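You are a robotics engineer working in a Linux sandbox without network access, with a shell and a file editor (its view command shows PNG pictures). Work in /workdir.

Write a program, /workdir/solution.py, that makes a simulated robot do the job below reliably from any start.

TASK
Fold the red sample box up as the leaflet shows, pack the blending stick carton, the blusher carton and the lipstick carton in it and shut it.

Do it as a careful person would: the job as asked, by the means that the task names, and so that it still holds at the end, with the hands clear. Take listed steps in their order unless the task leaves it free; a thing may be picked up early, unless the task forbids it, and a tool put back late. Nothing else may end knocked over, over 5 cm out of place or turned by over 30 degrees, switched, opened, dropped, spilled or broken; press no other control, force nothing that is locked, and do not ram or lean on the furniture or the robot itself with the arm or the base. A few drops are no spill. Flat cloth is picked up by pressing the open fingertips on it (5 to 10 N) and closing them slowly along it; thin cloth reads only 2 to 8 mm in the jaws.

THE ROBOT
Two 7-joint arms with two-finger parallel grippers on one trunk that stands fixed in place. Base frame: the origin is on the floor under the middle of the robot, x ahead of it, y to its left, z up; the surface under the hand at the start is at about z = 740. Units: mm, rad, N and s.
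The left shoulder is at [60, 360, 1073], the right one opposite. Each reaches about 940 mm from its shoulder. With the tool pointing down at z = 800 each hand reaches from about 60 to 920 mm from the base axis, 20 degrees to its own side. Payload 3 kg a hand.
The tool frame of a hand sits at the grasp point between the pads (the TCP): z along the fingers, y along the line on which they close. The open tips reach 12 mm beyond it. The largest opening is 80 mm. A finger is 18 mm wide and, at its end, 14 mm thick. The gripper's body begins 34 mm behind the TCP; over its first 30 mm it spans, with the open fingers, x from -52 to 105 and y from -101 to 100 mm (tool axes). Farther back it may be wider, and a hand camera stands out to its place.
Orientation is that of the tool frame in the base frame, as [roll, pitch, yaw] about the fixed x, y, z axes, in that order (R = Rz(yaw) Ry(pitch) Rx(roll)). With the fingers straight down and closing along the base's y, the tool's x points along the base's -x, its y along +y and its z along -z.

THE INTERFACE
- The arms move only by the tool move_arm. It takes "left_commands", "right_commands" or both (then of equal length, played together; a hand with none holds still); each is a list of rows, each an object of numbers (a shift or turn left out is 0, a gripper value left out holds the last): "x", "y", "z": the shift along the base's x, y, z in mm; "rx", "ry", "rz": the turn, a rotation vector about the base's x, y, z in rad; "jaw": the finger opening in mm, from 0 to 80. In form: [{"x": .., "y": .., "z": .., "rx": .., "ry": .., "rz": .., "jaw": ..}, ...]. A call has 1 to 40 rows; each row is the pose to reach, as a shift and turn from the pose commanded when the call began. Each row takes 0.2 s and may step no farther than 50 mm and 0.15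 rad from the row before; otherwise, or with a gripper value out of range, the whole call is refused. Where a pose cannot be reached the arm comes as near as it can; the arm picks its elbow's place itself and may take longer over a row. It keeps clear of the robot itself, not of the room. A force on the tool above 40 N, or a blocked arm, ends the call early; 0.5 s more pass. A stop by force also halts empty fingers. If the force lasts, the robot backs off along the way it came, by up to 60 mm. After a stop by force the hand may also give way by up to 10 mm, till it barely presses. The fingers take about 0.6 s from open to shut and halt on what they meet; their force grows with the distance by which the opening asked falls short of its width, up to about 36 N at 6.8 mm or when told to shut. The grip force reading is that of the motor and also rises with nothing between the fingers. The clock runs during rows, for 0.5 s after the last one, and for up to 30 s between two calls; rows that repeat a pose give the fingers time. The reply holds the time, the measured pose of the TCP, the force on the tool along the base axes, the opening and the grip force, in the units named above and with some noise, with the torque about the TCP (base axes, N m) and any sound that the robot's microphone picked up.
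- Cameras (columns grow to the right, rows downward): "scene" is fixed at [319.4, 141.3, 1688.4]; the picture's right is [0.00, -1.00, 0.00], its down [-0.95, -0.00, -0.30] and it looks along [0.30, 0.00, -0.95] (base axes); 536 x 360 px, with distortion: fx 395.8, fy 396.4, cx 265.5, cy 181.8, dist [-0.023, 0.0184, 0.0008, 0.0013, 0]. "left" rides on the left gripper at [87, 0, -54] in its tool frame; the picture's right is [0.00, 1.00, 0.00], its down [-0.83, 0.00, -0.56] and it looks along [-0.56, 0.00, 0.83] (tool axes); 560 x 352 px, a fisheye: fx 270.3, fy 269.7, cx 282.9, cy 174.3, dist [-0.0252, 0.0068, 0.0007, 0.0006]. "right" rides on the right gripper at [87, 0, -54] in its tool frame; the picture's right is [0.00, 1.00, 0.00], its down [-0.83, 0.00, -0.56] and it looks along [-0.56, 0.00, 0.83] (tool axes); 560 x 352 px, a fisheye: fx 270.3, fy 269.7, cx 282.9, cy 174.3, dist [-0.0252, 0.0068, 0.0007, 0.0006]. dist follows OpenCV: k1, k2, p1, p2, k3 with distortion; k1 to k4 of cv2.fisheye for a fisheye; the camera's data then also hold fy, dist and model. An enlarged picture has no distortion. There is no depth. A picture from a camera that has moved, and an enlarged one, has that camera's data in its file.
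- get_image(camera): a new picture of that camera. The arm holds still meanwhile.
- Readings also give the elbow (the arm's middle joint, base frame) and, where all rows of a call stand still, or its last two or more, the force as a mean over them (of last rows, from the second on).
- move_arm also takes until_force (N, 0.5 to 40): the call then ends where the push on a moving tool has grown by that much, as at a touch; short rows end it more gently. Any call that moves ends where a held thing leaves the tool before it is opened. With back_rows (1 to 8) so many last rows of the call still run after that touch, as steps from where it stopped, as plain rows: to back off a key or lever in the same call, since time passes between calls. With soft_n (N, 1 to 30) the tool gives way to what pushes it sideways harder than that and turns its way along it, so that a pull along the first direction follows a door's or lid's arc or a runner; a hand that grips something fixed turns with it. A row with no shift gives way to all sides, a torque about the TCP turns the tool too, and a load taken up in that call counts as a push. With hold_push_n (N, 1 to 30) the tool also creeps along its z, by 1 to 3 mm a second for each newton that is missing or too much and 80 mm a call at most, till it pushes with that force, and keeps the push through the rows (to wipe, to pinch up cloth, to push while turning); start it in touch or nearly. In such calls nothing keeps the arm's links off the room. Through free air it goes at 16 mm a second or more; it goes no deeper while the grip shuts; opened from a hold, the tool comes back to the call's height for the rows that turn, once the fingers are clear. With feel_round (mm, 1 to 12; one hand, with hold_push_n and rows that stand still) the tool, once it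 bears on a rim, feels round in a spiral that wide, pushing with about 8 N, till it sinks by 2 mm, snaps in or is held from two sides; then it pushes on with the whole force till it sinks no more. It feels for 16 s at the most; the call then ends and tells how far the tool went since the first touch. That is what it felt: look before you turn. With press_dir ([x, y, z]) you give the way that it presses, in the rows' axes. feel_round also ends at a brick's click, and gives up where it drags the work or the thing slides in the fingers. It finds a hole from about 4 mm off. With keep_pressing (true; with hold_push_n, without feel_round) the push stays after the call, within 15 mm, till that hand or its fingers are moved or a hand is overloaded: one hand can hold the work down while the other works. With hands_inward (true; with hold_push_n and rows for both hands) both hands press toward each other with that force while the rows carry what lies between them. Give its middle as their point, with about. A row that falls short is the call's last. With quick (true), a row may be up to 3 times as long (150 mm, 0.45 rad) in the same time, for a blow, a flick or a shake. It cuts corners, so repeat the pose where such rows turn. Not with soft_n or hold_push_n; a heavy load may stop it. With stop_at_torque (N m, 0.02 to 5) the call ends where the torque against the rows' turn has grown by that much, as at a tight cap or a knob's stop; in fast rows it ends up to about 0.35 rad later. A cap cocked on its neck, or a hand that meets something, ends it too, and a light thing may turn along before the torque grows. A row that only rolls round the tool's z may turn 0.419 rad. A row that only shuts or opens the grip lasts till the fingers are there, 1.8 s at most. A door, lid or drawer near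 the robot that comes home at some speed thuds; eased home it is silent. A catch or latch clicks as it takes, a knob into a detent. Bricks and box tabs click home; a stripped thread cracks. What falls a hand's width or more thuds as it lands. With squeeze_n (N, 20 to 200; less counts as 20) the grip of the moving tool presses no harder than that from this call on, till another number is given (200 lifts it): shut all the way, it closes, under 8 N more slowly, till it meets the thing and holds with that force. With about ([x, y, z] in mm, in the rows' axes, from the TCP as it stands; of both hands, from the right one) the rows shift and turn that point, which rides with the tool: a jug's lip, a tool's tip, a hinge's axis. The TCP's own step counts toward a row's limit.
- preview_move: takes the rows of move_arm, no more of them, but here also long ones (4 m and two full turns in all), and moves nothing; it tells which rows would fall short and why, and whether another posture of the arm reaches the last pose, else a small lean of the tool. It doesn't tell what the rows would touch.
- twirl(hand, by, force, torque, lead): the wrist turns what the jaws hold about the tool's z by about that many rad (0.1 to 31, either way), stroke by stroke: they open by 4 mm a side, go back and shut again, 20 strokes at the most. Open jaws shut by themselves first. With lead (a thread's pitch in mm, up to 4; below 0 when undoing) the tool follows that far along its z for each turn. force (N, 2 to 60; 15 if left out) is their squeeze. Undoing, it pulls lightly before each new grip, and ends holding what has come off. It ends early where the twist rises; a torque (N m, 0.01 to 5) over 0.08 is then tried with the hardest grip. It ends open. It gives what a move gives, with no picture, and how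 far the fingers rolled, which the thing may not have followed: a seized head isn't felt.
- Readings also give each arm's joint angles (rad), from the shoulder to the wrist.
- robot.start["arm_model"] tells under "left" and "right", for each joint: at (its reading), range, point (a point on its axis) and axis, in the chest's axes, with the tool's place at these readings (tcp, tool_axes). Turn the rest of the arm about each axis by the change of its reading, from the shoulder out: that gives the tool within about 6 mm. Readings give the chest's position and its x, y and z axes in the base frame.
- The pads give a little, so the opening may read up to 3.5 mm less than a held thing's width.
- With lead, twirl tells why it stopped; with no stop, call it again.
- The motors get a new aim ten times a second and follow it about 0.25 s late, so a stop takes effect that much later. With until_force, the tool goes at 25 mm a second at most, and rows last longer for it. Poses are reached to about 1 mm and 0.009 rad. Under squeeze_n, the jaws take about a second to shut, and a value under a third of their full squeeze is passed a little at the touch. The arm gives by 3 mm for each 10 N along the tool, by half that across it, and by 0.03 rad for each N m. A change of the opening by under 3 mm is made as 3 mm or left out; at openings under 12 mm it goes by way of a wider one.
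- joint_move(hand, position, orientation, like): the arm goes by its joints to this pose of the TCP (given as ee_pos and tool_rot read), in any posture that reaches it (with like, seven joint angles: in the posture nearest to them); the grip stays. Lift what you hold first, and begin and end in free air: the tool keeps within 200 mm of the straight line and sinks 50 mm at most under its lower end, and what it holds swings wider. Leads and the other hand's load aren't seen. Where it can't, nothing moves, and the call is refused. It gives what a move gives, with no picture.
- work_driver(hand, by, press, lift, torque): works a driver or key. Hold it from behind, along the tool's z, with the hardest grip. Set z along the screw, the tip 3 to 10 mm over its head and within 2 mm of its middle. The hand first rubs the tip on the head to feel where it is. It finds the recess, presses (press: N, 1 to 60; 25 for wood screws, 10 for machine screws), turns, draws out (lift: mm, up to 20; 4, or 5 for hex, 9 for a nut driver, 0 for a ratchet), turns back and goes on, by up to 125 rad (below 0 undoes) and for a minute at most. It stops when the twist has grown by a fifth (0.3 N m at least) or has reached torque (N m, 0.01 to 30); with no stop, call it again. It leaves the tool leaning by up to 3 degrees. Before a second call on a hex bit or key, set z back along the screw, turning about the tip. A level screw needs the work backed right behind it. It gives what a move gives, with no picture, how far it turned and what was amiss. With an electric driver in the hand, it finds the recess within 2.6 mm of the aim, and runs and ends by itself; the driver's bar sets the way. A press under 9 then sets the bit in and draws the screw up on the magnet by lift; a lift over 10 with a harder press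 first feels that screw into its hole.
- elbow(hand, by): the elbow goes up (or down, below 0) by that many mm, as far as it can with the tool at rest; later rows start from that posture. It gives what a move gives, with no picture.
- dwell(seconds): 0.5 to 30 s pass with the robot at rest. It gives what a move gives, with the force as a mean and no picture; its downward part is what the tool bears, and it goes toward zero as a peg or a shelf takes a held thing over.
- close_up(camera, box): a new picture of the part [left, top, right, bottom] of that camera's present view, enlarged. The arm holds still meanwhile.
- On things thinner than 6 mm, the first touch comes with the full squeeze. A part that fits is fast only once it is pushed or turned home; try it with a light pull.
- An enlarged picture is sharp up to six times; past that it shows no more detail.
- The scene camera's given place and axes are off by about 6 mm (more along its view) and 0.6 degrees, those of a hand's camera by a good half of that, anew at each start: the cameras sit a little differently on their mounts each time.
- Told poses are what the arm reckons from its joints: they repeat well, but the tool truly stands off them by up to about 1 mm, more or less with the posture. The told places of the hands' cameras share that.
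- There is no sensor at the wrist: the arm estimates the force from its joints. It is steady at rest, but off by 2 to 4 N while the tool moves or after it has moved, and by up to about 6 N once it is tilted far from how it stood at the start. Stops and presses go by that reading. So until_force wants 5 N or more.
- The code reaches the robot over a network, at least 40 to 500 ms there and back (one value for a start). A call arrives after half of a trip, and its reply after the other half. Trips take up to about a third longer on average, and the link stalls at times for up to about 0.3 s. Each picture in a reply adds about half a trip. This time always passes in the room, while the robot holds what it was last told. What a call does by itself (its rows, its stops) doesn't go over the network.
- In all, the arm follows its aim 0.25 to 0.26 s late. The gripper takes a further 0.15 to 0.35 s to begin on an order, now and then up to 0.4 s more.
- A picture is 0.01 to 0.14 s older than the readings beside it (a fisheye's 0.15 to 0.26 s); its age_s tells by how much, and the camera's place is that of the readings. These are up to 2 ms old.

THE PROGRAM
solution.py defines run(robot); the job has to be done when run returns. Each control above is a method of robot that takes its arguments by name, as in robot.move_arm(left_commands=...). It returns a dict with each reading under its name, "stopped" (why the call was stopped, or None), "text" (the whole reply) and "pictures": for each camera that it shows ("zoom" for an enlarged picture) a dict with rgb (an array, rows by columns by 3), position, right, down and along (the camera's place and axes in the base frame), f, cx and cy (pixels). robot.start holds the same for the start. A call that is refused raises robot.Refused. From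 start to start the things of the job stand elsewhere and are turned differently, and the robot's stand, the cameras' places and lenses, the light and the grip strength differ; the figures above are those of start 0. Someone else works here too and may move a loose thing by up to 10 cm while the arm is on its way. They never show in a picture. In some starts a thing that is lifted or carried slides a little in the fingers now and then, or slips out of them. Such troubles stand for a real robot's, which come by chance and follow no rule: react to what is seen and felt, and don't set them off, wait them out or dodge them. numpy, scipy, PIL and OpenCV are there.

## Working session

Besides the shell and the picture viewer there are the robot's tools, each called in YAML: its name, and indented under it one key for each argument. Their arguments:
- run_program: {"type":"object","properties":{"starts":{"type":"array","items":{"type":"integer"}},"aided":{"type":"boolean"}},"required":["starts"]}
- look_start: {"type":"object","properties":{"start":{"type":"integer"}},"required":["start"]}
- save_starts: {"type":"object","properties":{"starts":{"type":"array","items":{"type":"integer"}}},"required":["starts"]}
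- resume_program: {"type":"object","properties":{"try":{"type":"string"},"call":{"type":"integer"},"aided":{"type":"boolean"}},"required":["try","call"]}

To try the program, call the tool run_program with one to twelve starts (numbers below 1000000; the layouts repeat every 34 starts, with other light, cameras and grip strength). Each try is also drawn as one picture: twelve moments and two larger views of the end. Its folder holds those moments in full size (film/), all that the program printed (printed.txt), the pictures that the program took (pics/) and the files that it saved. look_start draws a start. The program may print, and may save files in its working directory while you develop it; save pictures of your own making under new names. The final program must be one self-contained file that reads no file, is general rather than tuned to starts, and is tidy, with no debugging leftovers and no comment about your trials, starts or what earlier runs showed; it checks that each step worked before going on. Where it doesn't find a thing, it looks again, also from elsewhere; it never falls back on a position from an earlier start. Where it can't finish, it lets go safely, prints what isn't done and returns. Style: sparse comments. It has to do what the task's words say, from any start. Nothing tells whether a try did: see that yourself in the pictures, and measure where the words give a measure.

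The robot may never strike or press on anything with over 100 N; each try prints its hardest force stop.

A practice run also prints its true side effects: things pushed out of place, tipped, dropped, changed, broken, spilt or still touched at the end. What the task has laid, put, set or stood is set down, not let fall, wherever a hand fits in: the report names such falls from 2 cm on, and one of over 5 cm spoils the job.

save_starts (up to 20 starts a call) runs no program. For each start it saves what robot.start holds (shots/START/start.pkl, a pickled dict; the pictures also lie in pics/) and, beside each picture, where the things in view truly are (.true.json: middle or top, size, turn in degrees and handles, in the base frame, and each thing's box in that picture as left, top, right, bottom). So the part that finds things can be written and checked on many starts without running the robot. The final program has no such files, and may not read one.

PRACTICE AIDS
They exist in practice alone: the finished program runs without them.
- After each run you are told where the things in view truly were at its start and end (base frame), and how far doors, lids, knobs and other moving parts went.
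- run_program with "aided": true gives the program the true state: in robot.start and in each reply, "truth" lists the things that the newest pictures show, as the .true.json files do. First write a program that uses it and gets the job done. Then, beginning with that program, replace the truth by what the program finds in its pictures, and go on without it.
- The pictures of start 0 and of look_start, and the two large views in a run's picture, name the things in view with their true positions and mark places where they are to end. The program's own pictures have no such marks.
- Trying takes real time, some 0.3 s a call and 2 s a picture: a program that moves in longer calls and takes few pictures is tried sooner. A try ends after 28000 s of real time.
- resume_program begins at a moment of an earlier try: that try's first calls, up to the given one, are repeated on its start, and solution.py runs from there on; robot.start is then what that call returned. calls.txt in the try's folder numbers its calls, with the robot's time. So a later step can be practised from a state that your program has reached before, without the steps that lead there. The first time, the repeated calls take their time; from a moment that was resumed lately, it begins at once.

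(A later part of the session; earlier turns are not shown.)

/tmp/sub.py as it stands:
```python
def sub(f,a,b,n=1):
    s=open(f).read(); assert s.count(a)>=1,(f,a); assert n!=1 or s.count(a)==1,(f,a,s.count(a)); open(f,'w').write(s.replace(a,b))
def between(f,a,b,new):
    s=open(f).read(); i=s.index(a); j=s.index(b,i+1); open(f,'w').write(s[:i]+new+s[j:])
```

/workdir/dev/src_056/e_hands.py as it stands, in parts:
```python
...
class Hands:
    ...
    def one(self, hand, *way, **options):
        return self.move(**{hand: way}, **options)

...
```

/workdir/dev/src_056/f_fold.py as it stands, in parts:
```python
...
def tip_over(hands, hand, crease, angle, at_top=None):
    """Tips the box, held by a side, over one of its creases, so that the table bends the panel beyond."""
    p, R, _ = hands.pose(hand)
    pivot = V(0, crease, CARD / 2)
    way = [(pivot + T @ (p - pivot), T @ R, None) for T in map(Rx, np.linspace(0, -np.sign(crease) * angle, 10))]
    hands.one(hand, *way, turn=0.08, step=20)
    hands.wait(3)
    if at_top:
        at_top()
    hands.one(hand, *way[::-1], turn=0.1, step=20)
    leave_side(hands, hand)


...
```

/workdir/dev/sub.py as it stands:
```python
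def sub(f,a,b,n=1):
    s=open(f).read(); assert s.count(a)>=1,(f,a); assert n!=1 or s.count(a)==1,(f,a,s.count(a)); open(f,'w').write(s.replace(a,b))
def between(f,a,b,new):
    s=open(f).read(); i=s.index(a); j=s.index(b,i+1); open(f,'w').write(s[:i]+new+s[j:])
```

run_program:
  starts: [110,111,112,113,114,115,116,117]
  aided: true

```text
start 110: the program ran to its end; ended at 1194 s after 677 calls; force stops 0; side effects: none; picture: runs/058_start110/film.png
truly, at the start (base frame, mm): red sample box middle [653.0, 101.0, 741.0], turned -29.0 degrees; blending stick carton middle [471.0, 335.0, 750.0], turned -63.0 degrees; red sample box inside top [654.0, 102.0, 743.0], turned -29.0 degrees; blusher carton middle [514.0, -149.0, 749.0], turned -64.0 degrees; lipstick carton middle [453.0, -23.0, 751.0], turned 61.0 degrees; red sample box right front ear middle [713.0, -24.0, 741.0], turned to -0.0 degrees (shut 90.0, open 0.0); red sample box inner wall middle [591.0, -11.0, 741.0], turned to 0.0 degrees (shut 90.0, open 0.0); red sample box wall top middle [603.0, 11.0, 741.0], turned to -0.0 degrees (shut 90.0, open 0.0); red sample box front wall middle [615.0, 32.0, 741.0], turned to -0.0 degrees (shut 90.0, open 0.0); red sample box left side middle [554.0, 156.0, 741.0], turned to 0.0 degrees (shut 90.0, open 0.0); red sample box left back ear middle [592.0, 224.0, 741.0], turned to 0.0 degrees (shut 90.0, open 0.0); red sample box right side middle [752.0, 46.0, 741.0], turned to 0.0 degrees (shut 90.0, open 0.0); red sample box left front ear middle [516.0, 85.0, 741.0], turned to -0.0 degrees (shut 90.0, open 0.0); red sample box left lid wing middle [638.0, 285.0, 741.0], turned to 0.0 degrees (shut 90.0, open 0.0); red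 sample box back wall middle [691.0, 169.0, 741.0], turned to -0.0 degrees (shut 90.0, open 0.0); red sample box right back ear middle [790.0, 114.0, 741.0], turned to 0.0 degrees (shut 90.0, open 0.0)
truly, at the end (base frame, mm): red sample box middle [481.0, -69.0, 741.0], turned -2.0 degrees; red sample box inside top [481.0, -67.0, 743.0], turned -2.0 degrees; red sample box wall top middle [479.0, -123.0, 785.0], turned to 79.4 degrees (shut 90.0, open 0.0); red sample box lid flap middle [479.0, -114.0, 766.0], turned to 86.0 degrees (shut 90.0, open 0.0); red sample box front wall middle [479.0, -126.0, 763.0], turned to 89.4 degrees (shut 90.0, open 0.0); red sample box inner wall middle [479.0, -119.0, 765.0], turned to 99.5 degrees (shut 90.0, open 0.0); red sample box lid middle [481.0, -62.0, 784.0], turned to 93.5 degrees (shut 90.0, open 0.0); red sample box left side middle [389.0, -66.0, 763.0], turned to 89.5 degrees (shut 90.0, open 0.0); red sample box right side middle [573.0, -72.0, 763.0], turned to 89.4 degrees (shut 90.0, open 0.0); red sample box back wall middle [483.0, -11.0, 763.0], turned to 87.1 degrees (shut 90.0, open 0.0); gold applicator head middle [557.0, 494.0, 762.0], turned -78.0 degrees
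truly, parts that move: red sample box right front ear turns from 90 (shut) to 0 (open) degrees: -0 at the start, -24.9 to 157.3 on the way, 89.5 at the end; red sample box inner wall turns from 90 (shut) to 0 (open) degrees: 0 at the start, 0 to 108.7 on the way, 99.5 at the end; red sample box wall top turns from 90 (shut) to 0 (open) degrees: -0 at the start, -0 to 98.2 on the way, 79.4 at the end; red sample box front wall turns from 90 (shut) to 0 (open) degrees: -0 at the start, -0.1 to 91 on the way, 89.4 at the end; red sample box left side turns from 90 (shut) to 0 (open) degrees: 0 at the start, -0.3 to 145.9 on the way, 89.5 at the end; red sample box left back ear turns from 90 (shut) to 0 (open) degrees: 0 at the start, -27.6 to 158.1 on the way, 89.3 at the end; red sample box right side turns from 90 (shut) to 0 (open) degrees: 0 at the start, 0 to 144.9 on the way, 89.4 at the end; red sample box left front ear turns from 90 (shut) to 0 (open) degrees: -0 at the start, -27.6 to 158.2 on the way, 89.5 at the end

start 111: the program ran to its end; ended at 1137 s after 712 calls; force stops 0; side effects: none; picture: runs/058_start111/film.png
truly, at the start (base frame, mm): red sample box middle [590.0, -2.0, 741.0], turned 111.0 degrees; blending stick carton middle [518.0, 234.0, 750.0], turned -41.0 degrees; red sample box inside top [588.0, -3.0, 743.0], turned 111.0 degrees; blusher carton middle [420.0, -310.0, 749.0], turned -70.0 degrees; lipstick carton middle [579.0, -214.0, 751.0], turned 150.0 degrees; red sample box right front ear middle [624.0, 132.0, 741.0], turned to -0.0 degrees (shut 90.0, open 0.0); red sample box right side middle [549.0, 103.0, 741.0], turned to 0.0 degrees (shut 90.0, open 0.0); red sample box inner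 wall middle [709.0, 44.0, 741.0], turned to 0.0 degrees (shut 90.0, open 0.0); red sample box wall top middle [686.0, 35.0, 741.0], turned to -0.0 degrees (shut 90.0, open 0.0); red sample box front wall middle [663.0, 26.0, 741.0], turned to -0.0 degrees (shut 90.0, open 0.0); leaflet middle [884.0, 18.0, 873.0], turned -84.0 degrees; gold applicator head middle [588.0, 397.0, 762.0], turned -96.0 degrees; red sample box left lid wing middle [483.0, -153.0, 741.0], turned to 0.0 degrees (shut 90.0, open 0.0); red sample box left back ear middle [558.0, -135.0, 741.0], turned to 0.0 degrees (shut 90.0, open 0.0); red sample box right back ear middle [476.0, 75.0, 741.0], turned to 0.0 degrees (shut 90.0, open 0.0); gold applicator head middle [507.0, 394.0, 762.0], turned -78.0 degrees
truly, at the end (base frame, mm): red sample box inside top [434.0, -68.0, 743.0], turned -1.0 degrees; red sample box wall top middle [433.0, -123.0, 785.0], turned to 80.1 degrees (shut 90.0, open 0.0); red sample box lid flap middle [433.0, -115.0, 768.0], turned to 86.7 degrees (shut 90.0, open 0.0); red sample box front wall middle [433.0, -127.0, 763.0], turned to 89.4 degrees (shut 90.0, open 0.0); red sample box inner wall middle [433.0, -120.0, 765.0], turned to 98.8 degrees (shut 90.0, open 0.0); red sample box lid middle [434.0, -63.0, 785.0], turned to 92.7 degrees (shut 90.0, open 0.0); red sample box left lid wing middle [349.0, -63.0, 769.0], turned to 95.3 degrees (shut 90.0, open 0.0); red sample box right side middle [526.0, -72.0, 763.0], turned to 89.4 degrees (shut 90.0, open 0.0); red sample box left side middle [342.0, -68.0, 763.0], turned to 89.4 degrees (shut 90.0, open 0.0); red sample box back wall middle [435.0, -12.0, 763.0], turned to 87.0 degrees (shut 90.0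, open 0.0); gold applicator head middle [507.0, 394.0, 762.0], turned -78.0 degrees; gold applicator head middle [588.0, 397.0, 762.0], turned -96.0 degrees; gold applicator head middle [505.0, 458.0, 762.0], turned -91.0 degrees; gold applicator head middle [592.0, 459.0, 762.0], turned -100.0 degrees
truly, parts that move: red sample box right front ear turns from 90 (shut) to 0 (open) degrees: -0 at the start, -25 to 157.8 on the way, 89.5 at the end; red sample box right side turns from 90 (shut) to 0 (open) degrees: 0 at the start, 0 to 145 on the way, 89.4 at the end; red sample box inner wall turns from 90 (shut) to 0 (open) degrees: 0 at the start, 0 to 108.6 on the way, 98.8 at the end; red sample box wall top turns from 90 (shut) to 0 (open) degrees: -0 at the start, -0 to 98.7 on the way, 80.1 at the end; red sample box front wall turns from 90 (shut) to 0 (open) degrees: -0 at the start, -0.1 to 91 on the way, 89.4 at the end; red sample box left lid wing turns from 90 (shut) to 0 (open) degrees: 0 at the start, 0 to 160.7 on the way, 95.3 at the end; red sample box left back ear turns from 90 (shut) to 0 (open) degrees: 0 at the start, -27.9 to 158.4 on the way, 89.3 at the end; red sample box right back ear turns from 90 (shut) to 0 (open) degrees: 0 at the start, -25 to 155.2 on the way, 89.3 at the end

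start 112: the program ran to its end; ended at 1361 s after 684 calls; force stops 0; side effects: none; picture: runs/058_start112/film.png
truly, at the start (base frame, mm): red sample box middle [688.0, 20.0, 741.0], turned 124.0 degrees; blending stick carton middle [636.0, 349.0, 750.0], turned -146.0 degrees; red sample box inside top [687.0, 19.0, 743.0], turned 124.0 degrees; blusher carton middle [510.0, -227.0, 749.0], turned -81.0 degrees; lipstick carton middle [641.0, -235.0, 751.0], turned -162.0 degrees; red sample box left lid wing middle [617.0, -150.0, 741.0], turned to 0.0 degrees (shut 90.0, open 0.0); red sample box left back ear middle [686.0, -117.0, 741.0], turned to 0.0 degrees (shut 90.0, open 0.0); red sample box lid flap middle [505.0, -101.0, 741.0], turned to 0.0 degrees (shut 90.0, open 0.0); red sample box right back ear middle [561.0, 71.0, 741.0], turned to 0.0 degrees (shut 90.0, open 0.0); red sample box lid middle [562.0, -63.0, 741.0], turned to -0.0 degrees (shut 90.0, open 0.0); red sample box right lid wing middle [503.0, 21.0, 741.0], turned to 0.0 degrees (shut 90.0, open 0.0); red sample box right side middle [626.0, 114.0, 741.0], turned to 0.0 degrees (shut 90.0, open 0.0); red sample box back wall middle [623.0, -23.0, 741.0], turned to -0.0 degrees (shut 90.0, open 0.0); red sample box left side middle [751.0, -74.0, 741.0], turned to 0.0 degrees (shut 90.0, open 0.0); red sample box right front ear middle [693.0, 159.0, 741.0], turned to -0.0 degrees (shut 90.0, open 0.0); red sample box front wall middle [753.0, 63.0, 741.0], turned to -0.0 degrees (shut 90.0, open 0.0)
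truly, at the end (base frame, mm): red sample box inside top [537.0, -67.0, 743.0], turned 0.0 degrees; red sample box wall top middle [537.0, -123.0, 785.0], turned to 80.1 degrees (shut 90.0, open 0.0); red sample box front wall middle [537.0, -126.0, 763.0], turned to 89.4 degrees (shut 90.0, open 0.0); red sample box inner wall middle [537.0, -119.0, 765.0], turned to 98.8 degrees (shut 90.0, open 0.0); red sample box lid flap middle [537.0, -114.0, 765.0], turned to 85.3 degrees (shut 90.0, open 0.0); red sample box lid middle [537.0, -62.0, 783.0], turned to 94.2 degrees (shut 90.0, open 0.0); red sample box left lid wing middle [451.0, -64.0, 768.0], turned to 95.0 degrees (shut 90.0, open 0.0); red sample box left side middle [445.0, -70.0, 763.0], turned to 89.5 degrees (shut 90.0, open 0.0); red sample box right side middle [629.0, -69.0, 763.0], turned to 89.5 degrees (shut 90.0, open 0.0); red sample box back wall middle [537.0, -11.0, 763.0], turned to 87.2 degrees (shut 90.0, open 0.0); gold applicator head middle [607.0, 444.0, 762.0], turned -78.0 degrees; gold applicator head middle [688.0, 447.0, 762.0], turned -96.0 degrees; gold applicator head middle [605.0, 508.0, 762.0], turned -91.0 degrees
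truly, parts that move: red sample box left lid wing turns from 90 (shut) to 0 (open) degrees: 0 at the start, 0 to 159.8 on the way, 95 at the end; red sample box left back ear turns from 90 (shut) to 0 (open) degrees: 0 at the start, -27.9 to 156.3 on the way, 89.3 at the end; red sample box lid flap turns from 90 (shut) to 0 (open) degrees: 0 at the start, -0.1 to 109.6 on the way, 85.3 at the end; red sample box right back ear turns from 90 (shut) to 0 (open) degrees: 0 at the start, -22.4 to 155.4 on the way, 89.3 at the end; red sample box lid turns from 90 (shut) to 0 (open) degrees: -0 at the start, -0.9 to 94.2 on the way, 94.2 at the end; red sample box right lid wing turns from 90 (shut) to 0 (open) degrees: 0 at the start, 0 to 161.2 on the way, 95.8 at the end; red sample box right side turns from 90 (shut) to 0 (open) degrees: 0 at the start, 0 to 144 on the way, 89.5 at the end; red sample box back wall turns from 90 (shut) to 0 (open) degrees: -0 at the start, -2.1 to 90.6 on the way, 87.2 at the end

start 113: the program ran to its end; ended at 1229 s after 656 calls; force stops 0; side effects: none; picture: runs/058_start113/film.png
truly, at the start (base frame, mm): red sample box middle [534.0, -89.0, 741.0], turned -90.0 degrees; blending stick carton middle [485.0, 142.0, 750.0], turned -7.0 degrees; red sample box inside top [536.0, -89.0, 743.0], turned -90.0 degrees; blusher carton middle [606.0, -325.0, 749.0], turned -176.0 degrees; lipstick carton middle [507.0, -297.0, 751.0], turned 6.0 degrees; gold applicator head middle [638.0, 297.0, 762.0], turned -96.0 degrees; red sample box left lid wing middle [688.0, 13.0, 741.0], turned to 0.0 degrees (shut 90.0, open 0.0); red sample box left back ear middle [612.0, 24.0, 741.0], turned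 to 0.0 degrees (shut 90.0, open 0.0); gold applicator head middle [557.0, 294.0, 762.0], turned -78.0 degrees; red sample box left side middle [534.0, 24.0, 741.0], turned to 0.0 degrees (shut 90.0, open 0.0); gold applicator head middle [642.0, 359.0, 762.0], turned -100.0 degrees; gold applicator head middle [555.0, 358.0, 762.0], turned -91.0 degrees; red sample box lid middle [685.0, -90.0, 741.0], turned to -0.0 degrees (shut 90.0, open 0.0); red sample box back wall middle [612.0, -89.0, 741.0], turned to -0.0 degrees (shut 90.0, open 0.0); red sample box left front ear middle [454.0, 24.0, 741.0], turned to -0.0 degrees (shut 90.0, open 0.0); red sample box lid flap middle [754.0, -90.0, 741.0], turned to 0.0 degrees (shut 90.0, open 0.0)
truly, at the end (base frame, mm): red sample box inside top [484.0, -131.0, 743.0], turned -1.0 degrees; red sample box wall top middle [483.0, -186.0, 785.0], turned to 80.9 degrees (shut 90.0, open 0.0); red sample box lid flap middle [483.0, -178.0, 767.0], turned to 86.4 degrees (shut 90.0, open 0.0); red sample box front wall middle [483.0, -189.0, 763.0], turned to 89.4 degrees (shut 90.0, open 0.0); red sample box inner wall middle [483.0, -182.0, 764.0], turned to 98.0 degrees (shut 90.0, open 0.0); red sample box lid middle [484.0, -125.0, 784.0], turned to 93.1 degrees (shut 90.0, open 0.0); red sample box left side middle [392.0, -131.0, 763.0], turned to 89.4 degrees (shut 90.0, open 0.0); red sample box right side middle [576.0, -134.0, 763.0], turned to 89.4 degrees (shut 90.0, open 0.0); red sample box back wall middle [485.0, -75.0, 763.0], turned to 87.1 degrees (shut 90.0, open 0.0); gold applicator head middle [557.0, 294.0, 762.0], turned -78.0 degrees; gold applicator head middle [638.0, 297.0, 762.0], turned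 -96.0 degrees; gold applicator head middle [555.0, 358.0, 762.0], turned -91.0 degrees; gold applicator head middle [642.0, 359.0, 762.0], turned -100.0 degrees; red cap middle [515.0, 454.0, 752.0], turned 0.0 degrees
truly, parts that move: red sample box left lid wing turns from 90 (shut) to 0 (open) degrees: 0 at the start, 0 to 155.7 on the way, 92.2 at the end; red sample box left back ear turns from 90 (shut) to 0 (open) degrees: 0 at the start, -28.2 to 159.9 on the way, 89.3 at the end; red sample box left side turns from 90 (shut) to 0 (open) degrees: 0 at the start, -0.5 to 146.7 on the way, 89.4 at the end; red sample box lid turns from 90 (shut) to 0 (open) degrees: -0 at the start, -0.5 to 93.1 on the way, 93.1 at the end; red sample box back wall turns from 90 (shut) to 0 (open) degrees: -0 at the start, -2.1 to 90.6 on the way, 87.1 at the end; red sample box left front ear turns from 90 (shut) to 0 (open) degrees: -0 at the start, -28.3 to 156.4 on the way, 89.5 at the end; red sample box lid flap turns from 90 (shut) to 0 (open) degrees: 0 at the start, -0.1 to 110.6 on the way, 86.4 at the end; red sample box right side turns from 90 (shut) to 0 (open) degrees: 0 at the start, 0 to 145.7 on the way, 89.4 at the end

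start 114: the program ran to its end; ended at 1020 s after 626 calls; force stops 0; side effects: none; picture: runs/058_start114/film.png
truly, at the start (base frame, mm): red sample box middle [583.0, -67.0, 741.0], turned 117.0 degrees; blending stick carton middle [736.0, 179.0, 750.0], turned 42.0 degrees; red sample box inside top [581.0, -68.0, 743.0], turned 117.0 degrees; blusher carton middle [774.0, -281.0, 749.0], turned -89.0 degrees; lipstick carton middle [512.0, -338.0, 751.0], turned -143.0 degrees; red sample box left back ear middle [564.0, -203.0, 741.0], turned to 0.0 degrees (shut 90.0, open 0.0); red sample box left lid wing middle [492.0, -228.0, 741.0], turned to 0.0 degrees (shut 90.0, open 0.0); red sample box left side middle [634.0, -168.0, 741.0], turned to 0.0 degrees (shut 90.0, open 0.0); red sample box right front ear middle [603.0, 70.0, 741.0], turned to -0.0 degrees (shut 90.0, open 0.0); gold applicator head middle [607.0, 344.0, 762.0], turned -78.0 degrees; gold applicator head middle [688.0, 347.0, 762.0], turned -96.0 degrees; red sample box right side middle [531.0, 34.0, 741.0], turned to 0.0 degrees (shut 90.0, open 0.0); red sample box lid middle [448.0, -135.0, 741.0], turned to -0.0 degrees (shut 90.0, open 0.0); red sample box left front ear middle [705.0, -131.0, 741.0], turned to -0.0 degrees (shut 90.0, open 0.0); red sample box back wall middle [513.0, -102.0, 741.0], turned to -0.0 degrees (shut 90.0, open 0.0); red sample box lid flap middle [387.0, -166.0, 741.0], turned to -0.0 degrees (shut 90.0, open 0.0)
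truly, at the end (base frame, mm): red sample box inside top [533.0, -81.0, 743.0], turned -2.0 degrees; red sample box wall top middle [531.0, -137.0, 785.0], turned to 80.0 degrees (shut 90.0, open 0.0); red sample box lid flap middle [531.0, -128.0, 767.0], turned to 86.5 degrees (shut 90.0, open 0.0); red sample box front wall middle [531.0, -140.0, 763.0], turned to 89.4 degrees (shut 90.0, open 0.0); red sample box inner wall middle [531.0, -133.0, 765.0], turned to 98.9 degrees (shut 90.0, open 0.0); red sample box lid middle [533.0, -76.0, 785.0], turned to 92.9 degrees (shut 90.0, open 0.0); red sample box right side middle [624.0, -86.0, 763.0], turned to 89.4 degrees (shut 90.0, open 0.0); red sample box left side middle [441.0, -80.0, 763.0], turned to 89.4 degrees (shut 90.0, open 0.0); red sample box back wall middle [535.0, -25.0, 763.0], turned to 87.0 degrees (shut 90.0, open 0.0); gold applicator head middle [607.0, 344.0, 762.0], turned -78.0 degrees; gold applicator head middle [688.0, 347.0, 762.0], turned -96.0 degrees; gold applicator head middle [605.0, 408.0, 762.0], turned -91.0 degrees; gold applicator head middle [692.0, 409.0, 762.0], turned -100.0 degrees; red cap middle [565.0, 504.0, 752.0], turned 0.0 degrees
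truly, parts that move: red sample box left back ear turns from 90 (shut) to 0 (open) degrees: 0 at the start, -29.2 to 157.1 on the way, 89.3 at the end; red sample box left lid wing turns from 90 (shut) to 0 (open) degrees: 0 at the start, -0.2 to 157.9 on the way, 93.6 at the end; red sample box left side turns from 90 (shut) to 0 (open) degrees: 0 at the start, -0.9 to 146.9 on the way, 89.4 at the end; red sample box right front ear turns from 90 (shut) to 0 (open) degrees: -0 at the start, -25.3 to 156.9 on the way, 89.5 at the end; red sample box right side turns from 90 (shut) to 0 (open) degrees: 0 at the start, 0 to 145.1 on the way, 89.4 at the end; red sample box lid turns from 90 (shut) to 0 (open) degrees: -0 at the start, -1.3 to 92.9 on the way, 92.9 at the end; red sample box left front ear turns from 90 (shut) to 0 (open) degrees: -0 at the start, -29.3 to 156.9 on the way, 89.5 at the end; red sample box back wall turns from 90 (shut) to 0 (open) degrees: -0 at the start, -2 to 90.6 on the way, 87 at the end

start 115: the program ran to its end; ended at 1136 s after 695 calls; force stops 0; side effects: none; picture: runs/058_start115/film.png
truly, at the start (base frame, mm): red sample box middle [695.0, -40.0, 741.0], turned 56.0 degrees; blending stick carton middle [689.0, 195.0, 750.0], turned -35.0 degrees; red sample box inside top [693.0, -39.0, 743.0], turned 56.0 degrees; blusher carton middle [760.0, -244.0, 749.0], turned -130.0 degrees; lipstick carton middle [639.0, -346.0, 751.0], turned -36.0 degrees; red sample box right lid wing middle [625.0, 131.0, 741.0], turned to 0.0 degrees (shut 90.0, open 0.0); red sample box lid flap middle [513.0, 83.0, 741.0], turned to 0.0 degrees (shut 90.0, open 0.0); gold applicator head middle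 [657.0, 294.0, 762.0], turned -78.0 degrees; red sample box right back ear middle [694.0, 97.0, 741.0], turned to 0.0 degrees (shut 90.0, open 0.0); red sample box lid middle [570.0, 45.0, 741.0], turned to -0.0 degrees (shut 90.0, open 0.0); red sample box back wall middle [630.0, 4.0, 741.0], turned to -0.0 degrees (shut 90.0, open 0.0); gold applicator head middle [738.0, 297.0, 762.0], turned -96.0 degrees; gold applicator head middle [655.0, 358.0, 762.0], turned -91.0 degrees; red sample box right side middle [758.0, 54.0, 741.0], turned to 0.0 degrees (shut 90.0, open 0.0); red sample box left lid wing middle [510.0, -38.0, 741.0], turned to 0.0 degrees (shut 90.0, open 0.0); gold applicator head middle [742.0, 359.0, 762.0], turned -100.0 degrees
truly, at the end (base frame, mm): red sample box inside top [590.0, -128.0, 743.0], turned -2.0 degrees; red sample box wall top middle [589.0, -183.0, 785.0], turned to 79.5 degrees (shut 90.0, open 0.0); red sample box front wall middle [588.0, -186.0, 763.0], turned to 89.4 degrees (shut 90.0, open 0.0); red sample box inner wall middle [589.0, -179.0, 765.0], turned to 99.4 degrees (shut 90.0, open 0.0); red sample box lid middle [590.0, -124.0, 782.0], turned to 93.0 degrees (shut 90.0, open 0.0); red sample box left lid wing middle [504.0, -123.0, 767.0], turned to 93.0 degrees (shut 90.0, open 0.0); red sample box right side middle [682.0, -132.0, 763.0], turned to 89.4 degrees (shut 90.0, open 0.0); red sample box left side middle [498.0, -127.0, 763.0], turned to 89.4 degrees (shut 90.0, open 0.0); red sample box back wall middle [591.0, -73.0, 763.0], turned to 89.6 degrees (shut 90.0, open 0.0); gold applicator head middle [657.0, 294.0, 762.0], turned -78.0 degrees; gold applicator head middle [738.0, 297.0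, 762.0], turned -96.0 degrees; gold applicator head middle [655.0, 358.0, 762.0], turned -91.0 degrees; gold applicator head middle [742.0, 359.0, 762.0], turned -100.0 degrees; red cap middle [615.0, 453.0, 752.0], turned 0.0 degrees; red cap middle [669.0, 452.0, 752.0], turned 0.0 degrees
truly, parts that move: red sample box right lid wing turns from 90 (shut) to 0 (open) degrees: 0 at the start, 0 to 156.1 on the way, 92.4 at the end; red sample box lid flap turns from 90 (shut) to 0 (open) degrees: 0 at the start, -0.1 to 109.9 on the way, 87.1 at the end; red sample box right back ear turns from 90 (shut) to 0 (open) degrees: 0 at the start, -15 to 155.8 on the way, 89.5 at the end; red sample box lid turns from 90 (shut) to 0 (open) degrees: -0 at the start, -0.6 to 93 on the way, 93 at the end; red sample box back wall turns from 90 (shut) to 0 (open) degrees: -0 at the start, -2 to 90.6 on the way, 89.6 at the end; red sample box right side turns from 90 (shut) to 0 (open) degrees: 0 at the start, 0 to 141.5 on the way, 89.4 at the end; red sample box left lid wing turns from 90 (shut) to 0 (open) degrees: 0 at the start, 0 to 156.9 on the way, 93 at the end; red sample box left side turns from 90 (shut) to 0 (open) degrees: 0 at the start, -0.1 to 145.9 on the way, 89.4 at the end

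start 116: the program ran to its end; ended at 1047 s after 659 calls; force stops 1, the hardest at 45 N; side effects: none; picture: runs/058_start116/film.png
truly, at the start (base frame, mm): red sample box middle [605.0, 18.0, 741.0], turned -83.0 degrees; blending stick carton middle [525.0, 290.0, 750.0], turned 109.0 degrees; red sample box inside top [606.0, 18.0, 743.0], turned -83.0 degrees; blusher carton middle [770.0, -221.0, 749.0], turned -167.0 degrees; lipstick carton middle [604.0, -193.0, 751.0], turned -96.0 degrees; red sample box left side middle [591.0, 130.0, 741.0], turned to 0.0 degrees (shut 90.0, open 0.0); red sample box left back ear middle [668.0, 140.0, 741.0], turned to 0.0 degrees (shut 90.0, open 0.0); red sample box left front ear middle [511.0, 120.0, 741.0], turned to -0.0 degrees (shut 90.0, open 0.0); red sample box left lid wing middle [744.0, 139.0, 741.0], turned to 0.0 degrees (shut 90.0, open 0.0); red sample box back wall middle [682.0, 28.0, 741.0], turned to -0.0 degrees (shut 90.0, open 0.0); red sample box front wall middle [527.0, 8.0, 741.0], turned to -0.0 degrees (shut 90.0, open 0.0); red sample box right front ear middle [539.0, -104.0, 741.0], turned to -0.0 degrees (shut 90.0, open 0.0); red sample box wall top middle [502.0, 5.0, 741.0], turned to -0.0 degrees (shut 90.0, open 0.0); red sample box right side middle [619.0, -94.0, 741.0], turned to 0.0 degrees (shut 90.0, open 0.0); red sample box inner wall middle [478.0, 2.0, 741.0], turned to 0.0 degrees (shut 90.0, open 0.0); red sample box lid middle [755.0, 37.0, 741.0], turned to -0.0 degrees (shut 90.0, open 0.0)
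truly, at the end (base frame, mm): red sample box inside top [525.0, -68.0, 743.0], turned -4.0 degrees; red sample box wall top middle [521.0, -123.0, 785.0], turned to 89.5 degrees (shut 90.0, open 0.0); red sample box front wall middle [521.0, -127.0, 763.0], turned to 89.3 degrees (shut 90.0, open 0.0); red sample box inner wall middle [521.0, -120.0, 763.0], turned to 89.6 degrees (shut 90.0, open 0.0); red sample box lid middle [525.0, -65.0, 782.0], turned to 93.3 degrees (shut 90.0, open 0.0); red sample box left lid wing middle [439.0, -61.0, 766.0], turned to 93.4 degrees (shut 90.0, open 0.0); red sample box left side middle [433.0, -64.0, 763.0], turned to 89.5 degrees (shut 90.0, open 0.0); red sample box right side middle [616.0, -76.0, 763.0], turned to 89.4 degrees (shut 90.0, open 0.0); red sample box back wall middle [528.0, -13.0, 763.0], turned to 89.6 degrees (shut 90.0, open 0.0); gold applicator head middle [607.0, 444.0, 762.0], turned -78.0 degrees; gold applicator head middle [688.0, 447.0, 762.0], turned -96.0 degrees; leaflet middle [955.0, 175.0, 873.0], turned -92.0 degrees; gold applicator head middle [605.0, 508.0, 762.0], turned -91.0 degrees
truly, parts that move: red sample box left side turns from 90 (shut) to 0 (open) degrees: 0 at the start, -0.8 to 146.3 on the way, 89.5 at the end; red sample box left back ear turns from 90 (shut) to 0 (open) degrees: 0 at the start, -27.9 to 158 on the way, 89.5 at the end; red sample box left front ear turns from 90 (shut) to 0 (open) degrees: -0 at the start, -27.9 to 160.1 on the way, 89.5 at the end; red sample box left lid wing turns from 90 (shut) to 0 (open) degrees: 0 at the start, -0.1 to 157.5 on the way, 93.4 at the end; red sample box back wall turns from 90 (shut) to 0 (open) degrees: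 -0 at the start, -2 to 90.6 on the way, 89.6 at the end; red sample box front wall turns from 90 (shut) to 0 (open) degrees: -0 at the start, -0.1 to 91.4 on the way, 89.3 at the end; red sample box right front ear turns from 90 (shut) to 0 (open) degrees: -0 at the start, -25.8 to 156.9 on the way, 89.5 at the end; red sample box wall top turns from 90 (shut) to 0 (open) degrees: -0 at the start, -0 to 97.9 on the way, 89.5 at the end

start 117: the program ran to its end; ended at 1300 s after 662 calls; force stops 0; side effects: none; picture: runs/058_start117/film.png
truly, at the start (base frame, mm): red sample box middle [631.0, 38.0, 741.0], turned -43.0 degrees; blending stick carton middle [525.0, 251.0, 750.0], turned -17.0 degrees; red sample box inside top [632.0, 39.0, 743.0], turned -43.0 degrees; blusher carton middle [702.0, -170.0, 749.0], turned 94.0 degrees; lipstick carton middle [715.0, -252.0, 751.0], turned 129.0 degrees; gold applicator head middle [607.0, 394.0, 762.0], turned -78.0 degrees; red sample box left back ear middle [601.0, 172.0, 741.0], turned to 0.0 degrees (shut 90.0, open 0.0); red sample box left lid wing middle [660.0, 220.0, 741.0], turned to 0.0 degrees (shut 90.0, open 0.0); red sample box left side middle [548.0, 115.0, 741.0], turned to 0.0 degrees (shut 90.0, open 0.0); red sample box inner wall middle [545.0, -56.0, 741.0], turned to 0.0 degrees (shut 90.0, open 0.0); gold applicator head middle [605.0, 458.0, 762.0], turned -91.0 degrees; red sample box right front ear middle [660.0, -98.0, 741.0], turned to -0.0 degrees (shut 90.0, open 0.0); gold applicator head middle [688.0, 397.0, 762.0], turned -96.0 degrees; red sample box wall top middle [561.0, -38.0, 741.0], turned to -0.0 degrees (shut 90.0, open 0.0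); red sample box left front ear middle [494.0, 56.0, 741.0], turned to -0.0 degrees (shut 90.0, open 0.0); red sample box front wall middle [578.0, -20.0, 741.0], turned to -0.0 degrees (shut 90.0, open 0.0)
truly, at the end (base frame, mm): red sample box middle [530.0, -72.0, 741.0], turned -3.0 degrees; red sample box inside top [530.0, -71.0, 743.0], turned -3.0 degrees; red sample box wall top middle [527.0, -126.0, 785.0], turned to 80.6 degrees (shut 90.0, open 0.0); red sample box lid flap middle [527.0, -118.0, 766.0], turned to 86.0 degrees (shut 90.0, open 0.0); red sample box front wall middle [527.0, -129.0, 763.0], turned to 89.4 degrees (shut 90.0, open 0.0); red sample box inner wall middle [527.0, -122.0, 764.0], turned to 98.3 degrees (shut 90.0, open 0.0); red sample box lid middle [530.0, -65.0, 784.0], turned to 93.4 degrees (shut 90.0, open 0.0); red sample box right side middle [621.0, -77.0, 763.0], turned to 89.4 degrees (shut 90.0, open 0.0); red sample box left side middle [438.0, -68.0, 763.0], turned to 89.4 degrees (shut 90.0, open 0.0); red sample box back wall middle [533.0, -15.0, 763.0], turned to 87.1 degrees (shut 90.0, open 0.0); gold applicator head middle [607.0, 394.0, 762.0], turned -78.0 degrees; gold applicator head middle [688.0, 397.0, 762.0], turned -96.0 degrees; gold applicator head middle [605.0, 458.0, 762.0], turned -91.0 degrees; gold applicator head middle [692.0, 459.0, 762.0], turned -100.0 degrees
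truly, parts that move: red sample box left back ear turns from 90 (shut) to 0 (open) degrees: 0 at the start, -27.9 to 157.1 on the way, 89.3 at the end; red sample box left lid wing turns from 90 (shut) to 0 (open) degrees: 0 at the start, 0 to 160.3 on the way, 95.3 at the end; red sample box left side turns from 90 (shut) to 0 (open) degrees: 0 at the start, -0.6 to 146.3 on the way, 89.4 at the end; red sample box inner wall turns from 90 (shut) to 0 (open) degrees: 0 at the start, 0 to 108.5 on the way, 98.3 at the end; red sample box right front ear turns from 90 (shut) to 0 (open) degrees: -0 at the start, -22.8 to 157.1 on the way, 89.5 at the end; red sample box wall top turns from 90 (shut) to 0 (open) degrees: -0 at the start, -0 to 98.8 on the way, 80.6 at the end; red sample box left front ear turns from 90 (shut) to 0 (open) degrees: -0 at the start, -27.9 to 157.1 on the way, 89.5 at the end; red sample box front wall turns from 90 (shut) to 0 (open) degrees: -0 at the start, -0.1 to 90.7 on the way, 89.4 at the end
```

```bash
cd /workdir; for d in runs/058_*; do echo "== $d: $(grep -E 'PLAN|INJECT|refind|False|STOP|DRAG|FAILED|TUCKED' $d/hook.txt | cut -c1-110 | sed 's/^ *//' | tr '\n' ';' | cut -c1-500)"; done; cat dev/faults.py | sed -n 8,16p
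```

```text
== runs/058_start110: PLAN {'drop': {'blusher': 112.18972624351822, 'blending stick': 19.029058772513654}, 'shift': None};
== runs/058_start111: PLAN {'drop': {'blending stick': 1.1824644149091201, 'blusher': 29.891116547247872}, 'shift': None};
== runs/058_start112: PLAN {'drop': {'blending stick': 16.781493295343402, 'lipstick': 66.08347653239316}, 'shift': None};
== runs/058_start113: PLAN {'drop': {'blending stick': 37.100004546524886, 'lipstick': 116.28244920855138}, 'shift': None};
== runs/058_start114: PLAN {'drop': {'blusher': 107.51774350253929, 'blending stick': 89.07874306485947}, 'shift': None};
== runs/058_start115: PLAN {'drop': {'lipstick': 128.93714238445096, 'blusher': 19.19690195161655}, 'shift': None};
== runs/058_start116: PLAN {'drop': {'blusher': 116.92856635345356, 'lipstick': 111.69036177442482}, 'shift': None};STOP 456 tip_over:806 stopped in row 10 (right hand): the force on the tool passed its limit;
== runs/058_start117: PLAN {'drop': {'lipstick': 127.5928700439476, 'blending stick': 69.1622954116204}, 'shift': None};
    _pr('PLAN',_plan)
Job.__init__=_i
_lower=Job.lower
def _lo(self,hand,pose,clear,width):
    name=_inspect.stack(0)[1].frame.f_locals['name']; packing=self.box['back wall']>5; f=None
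    if packing and name in _plan['drop'] and _inspect.stack(0)[2].function=='pack':
        f=max(0.1,1-_plan['drop'].pop(name)/np.linalg.norm((pose[0]-self.hands.pose(hand)[0])[:2]))
    if f is not None:
        h=self.hands; h.one(hand,moved(h.pose(hand),z=clear+GRIP_HEIGHT-h.pose(hand)[0][2]),step=15)
```

```bash
cd /workdir; cat > /tmp/e.py <<'EOF'
exec(open('dev/sub.py').read())
sub('src/f_fold.py',"""    hands.one(hand, *way[::-1], turn=0.1, step=20)
""","""    hands.one(hand, *way[:0:-1], turn=0.1, step=20)
    hands.one(hand, way[0], until_force=15, step=3)
""")
sub('dev/faults.py',"_inspect.stack(0)[2].function=='pack'","_inspect.stack(0)[3].function=='pack'")
EOF
cp -r src dev/src_058; python3 /tmp/e.py; cp dev/faults.py dev/extra.py; dev/build.sh
```

```text
(no output)
```

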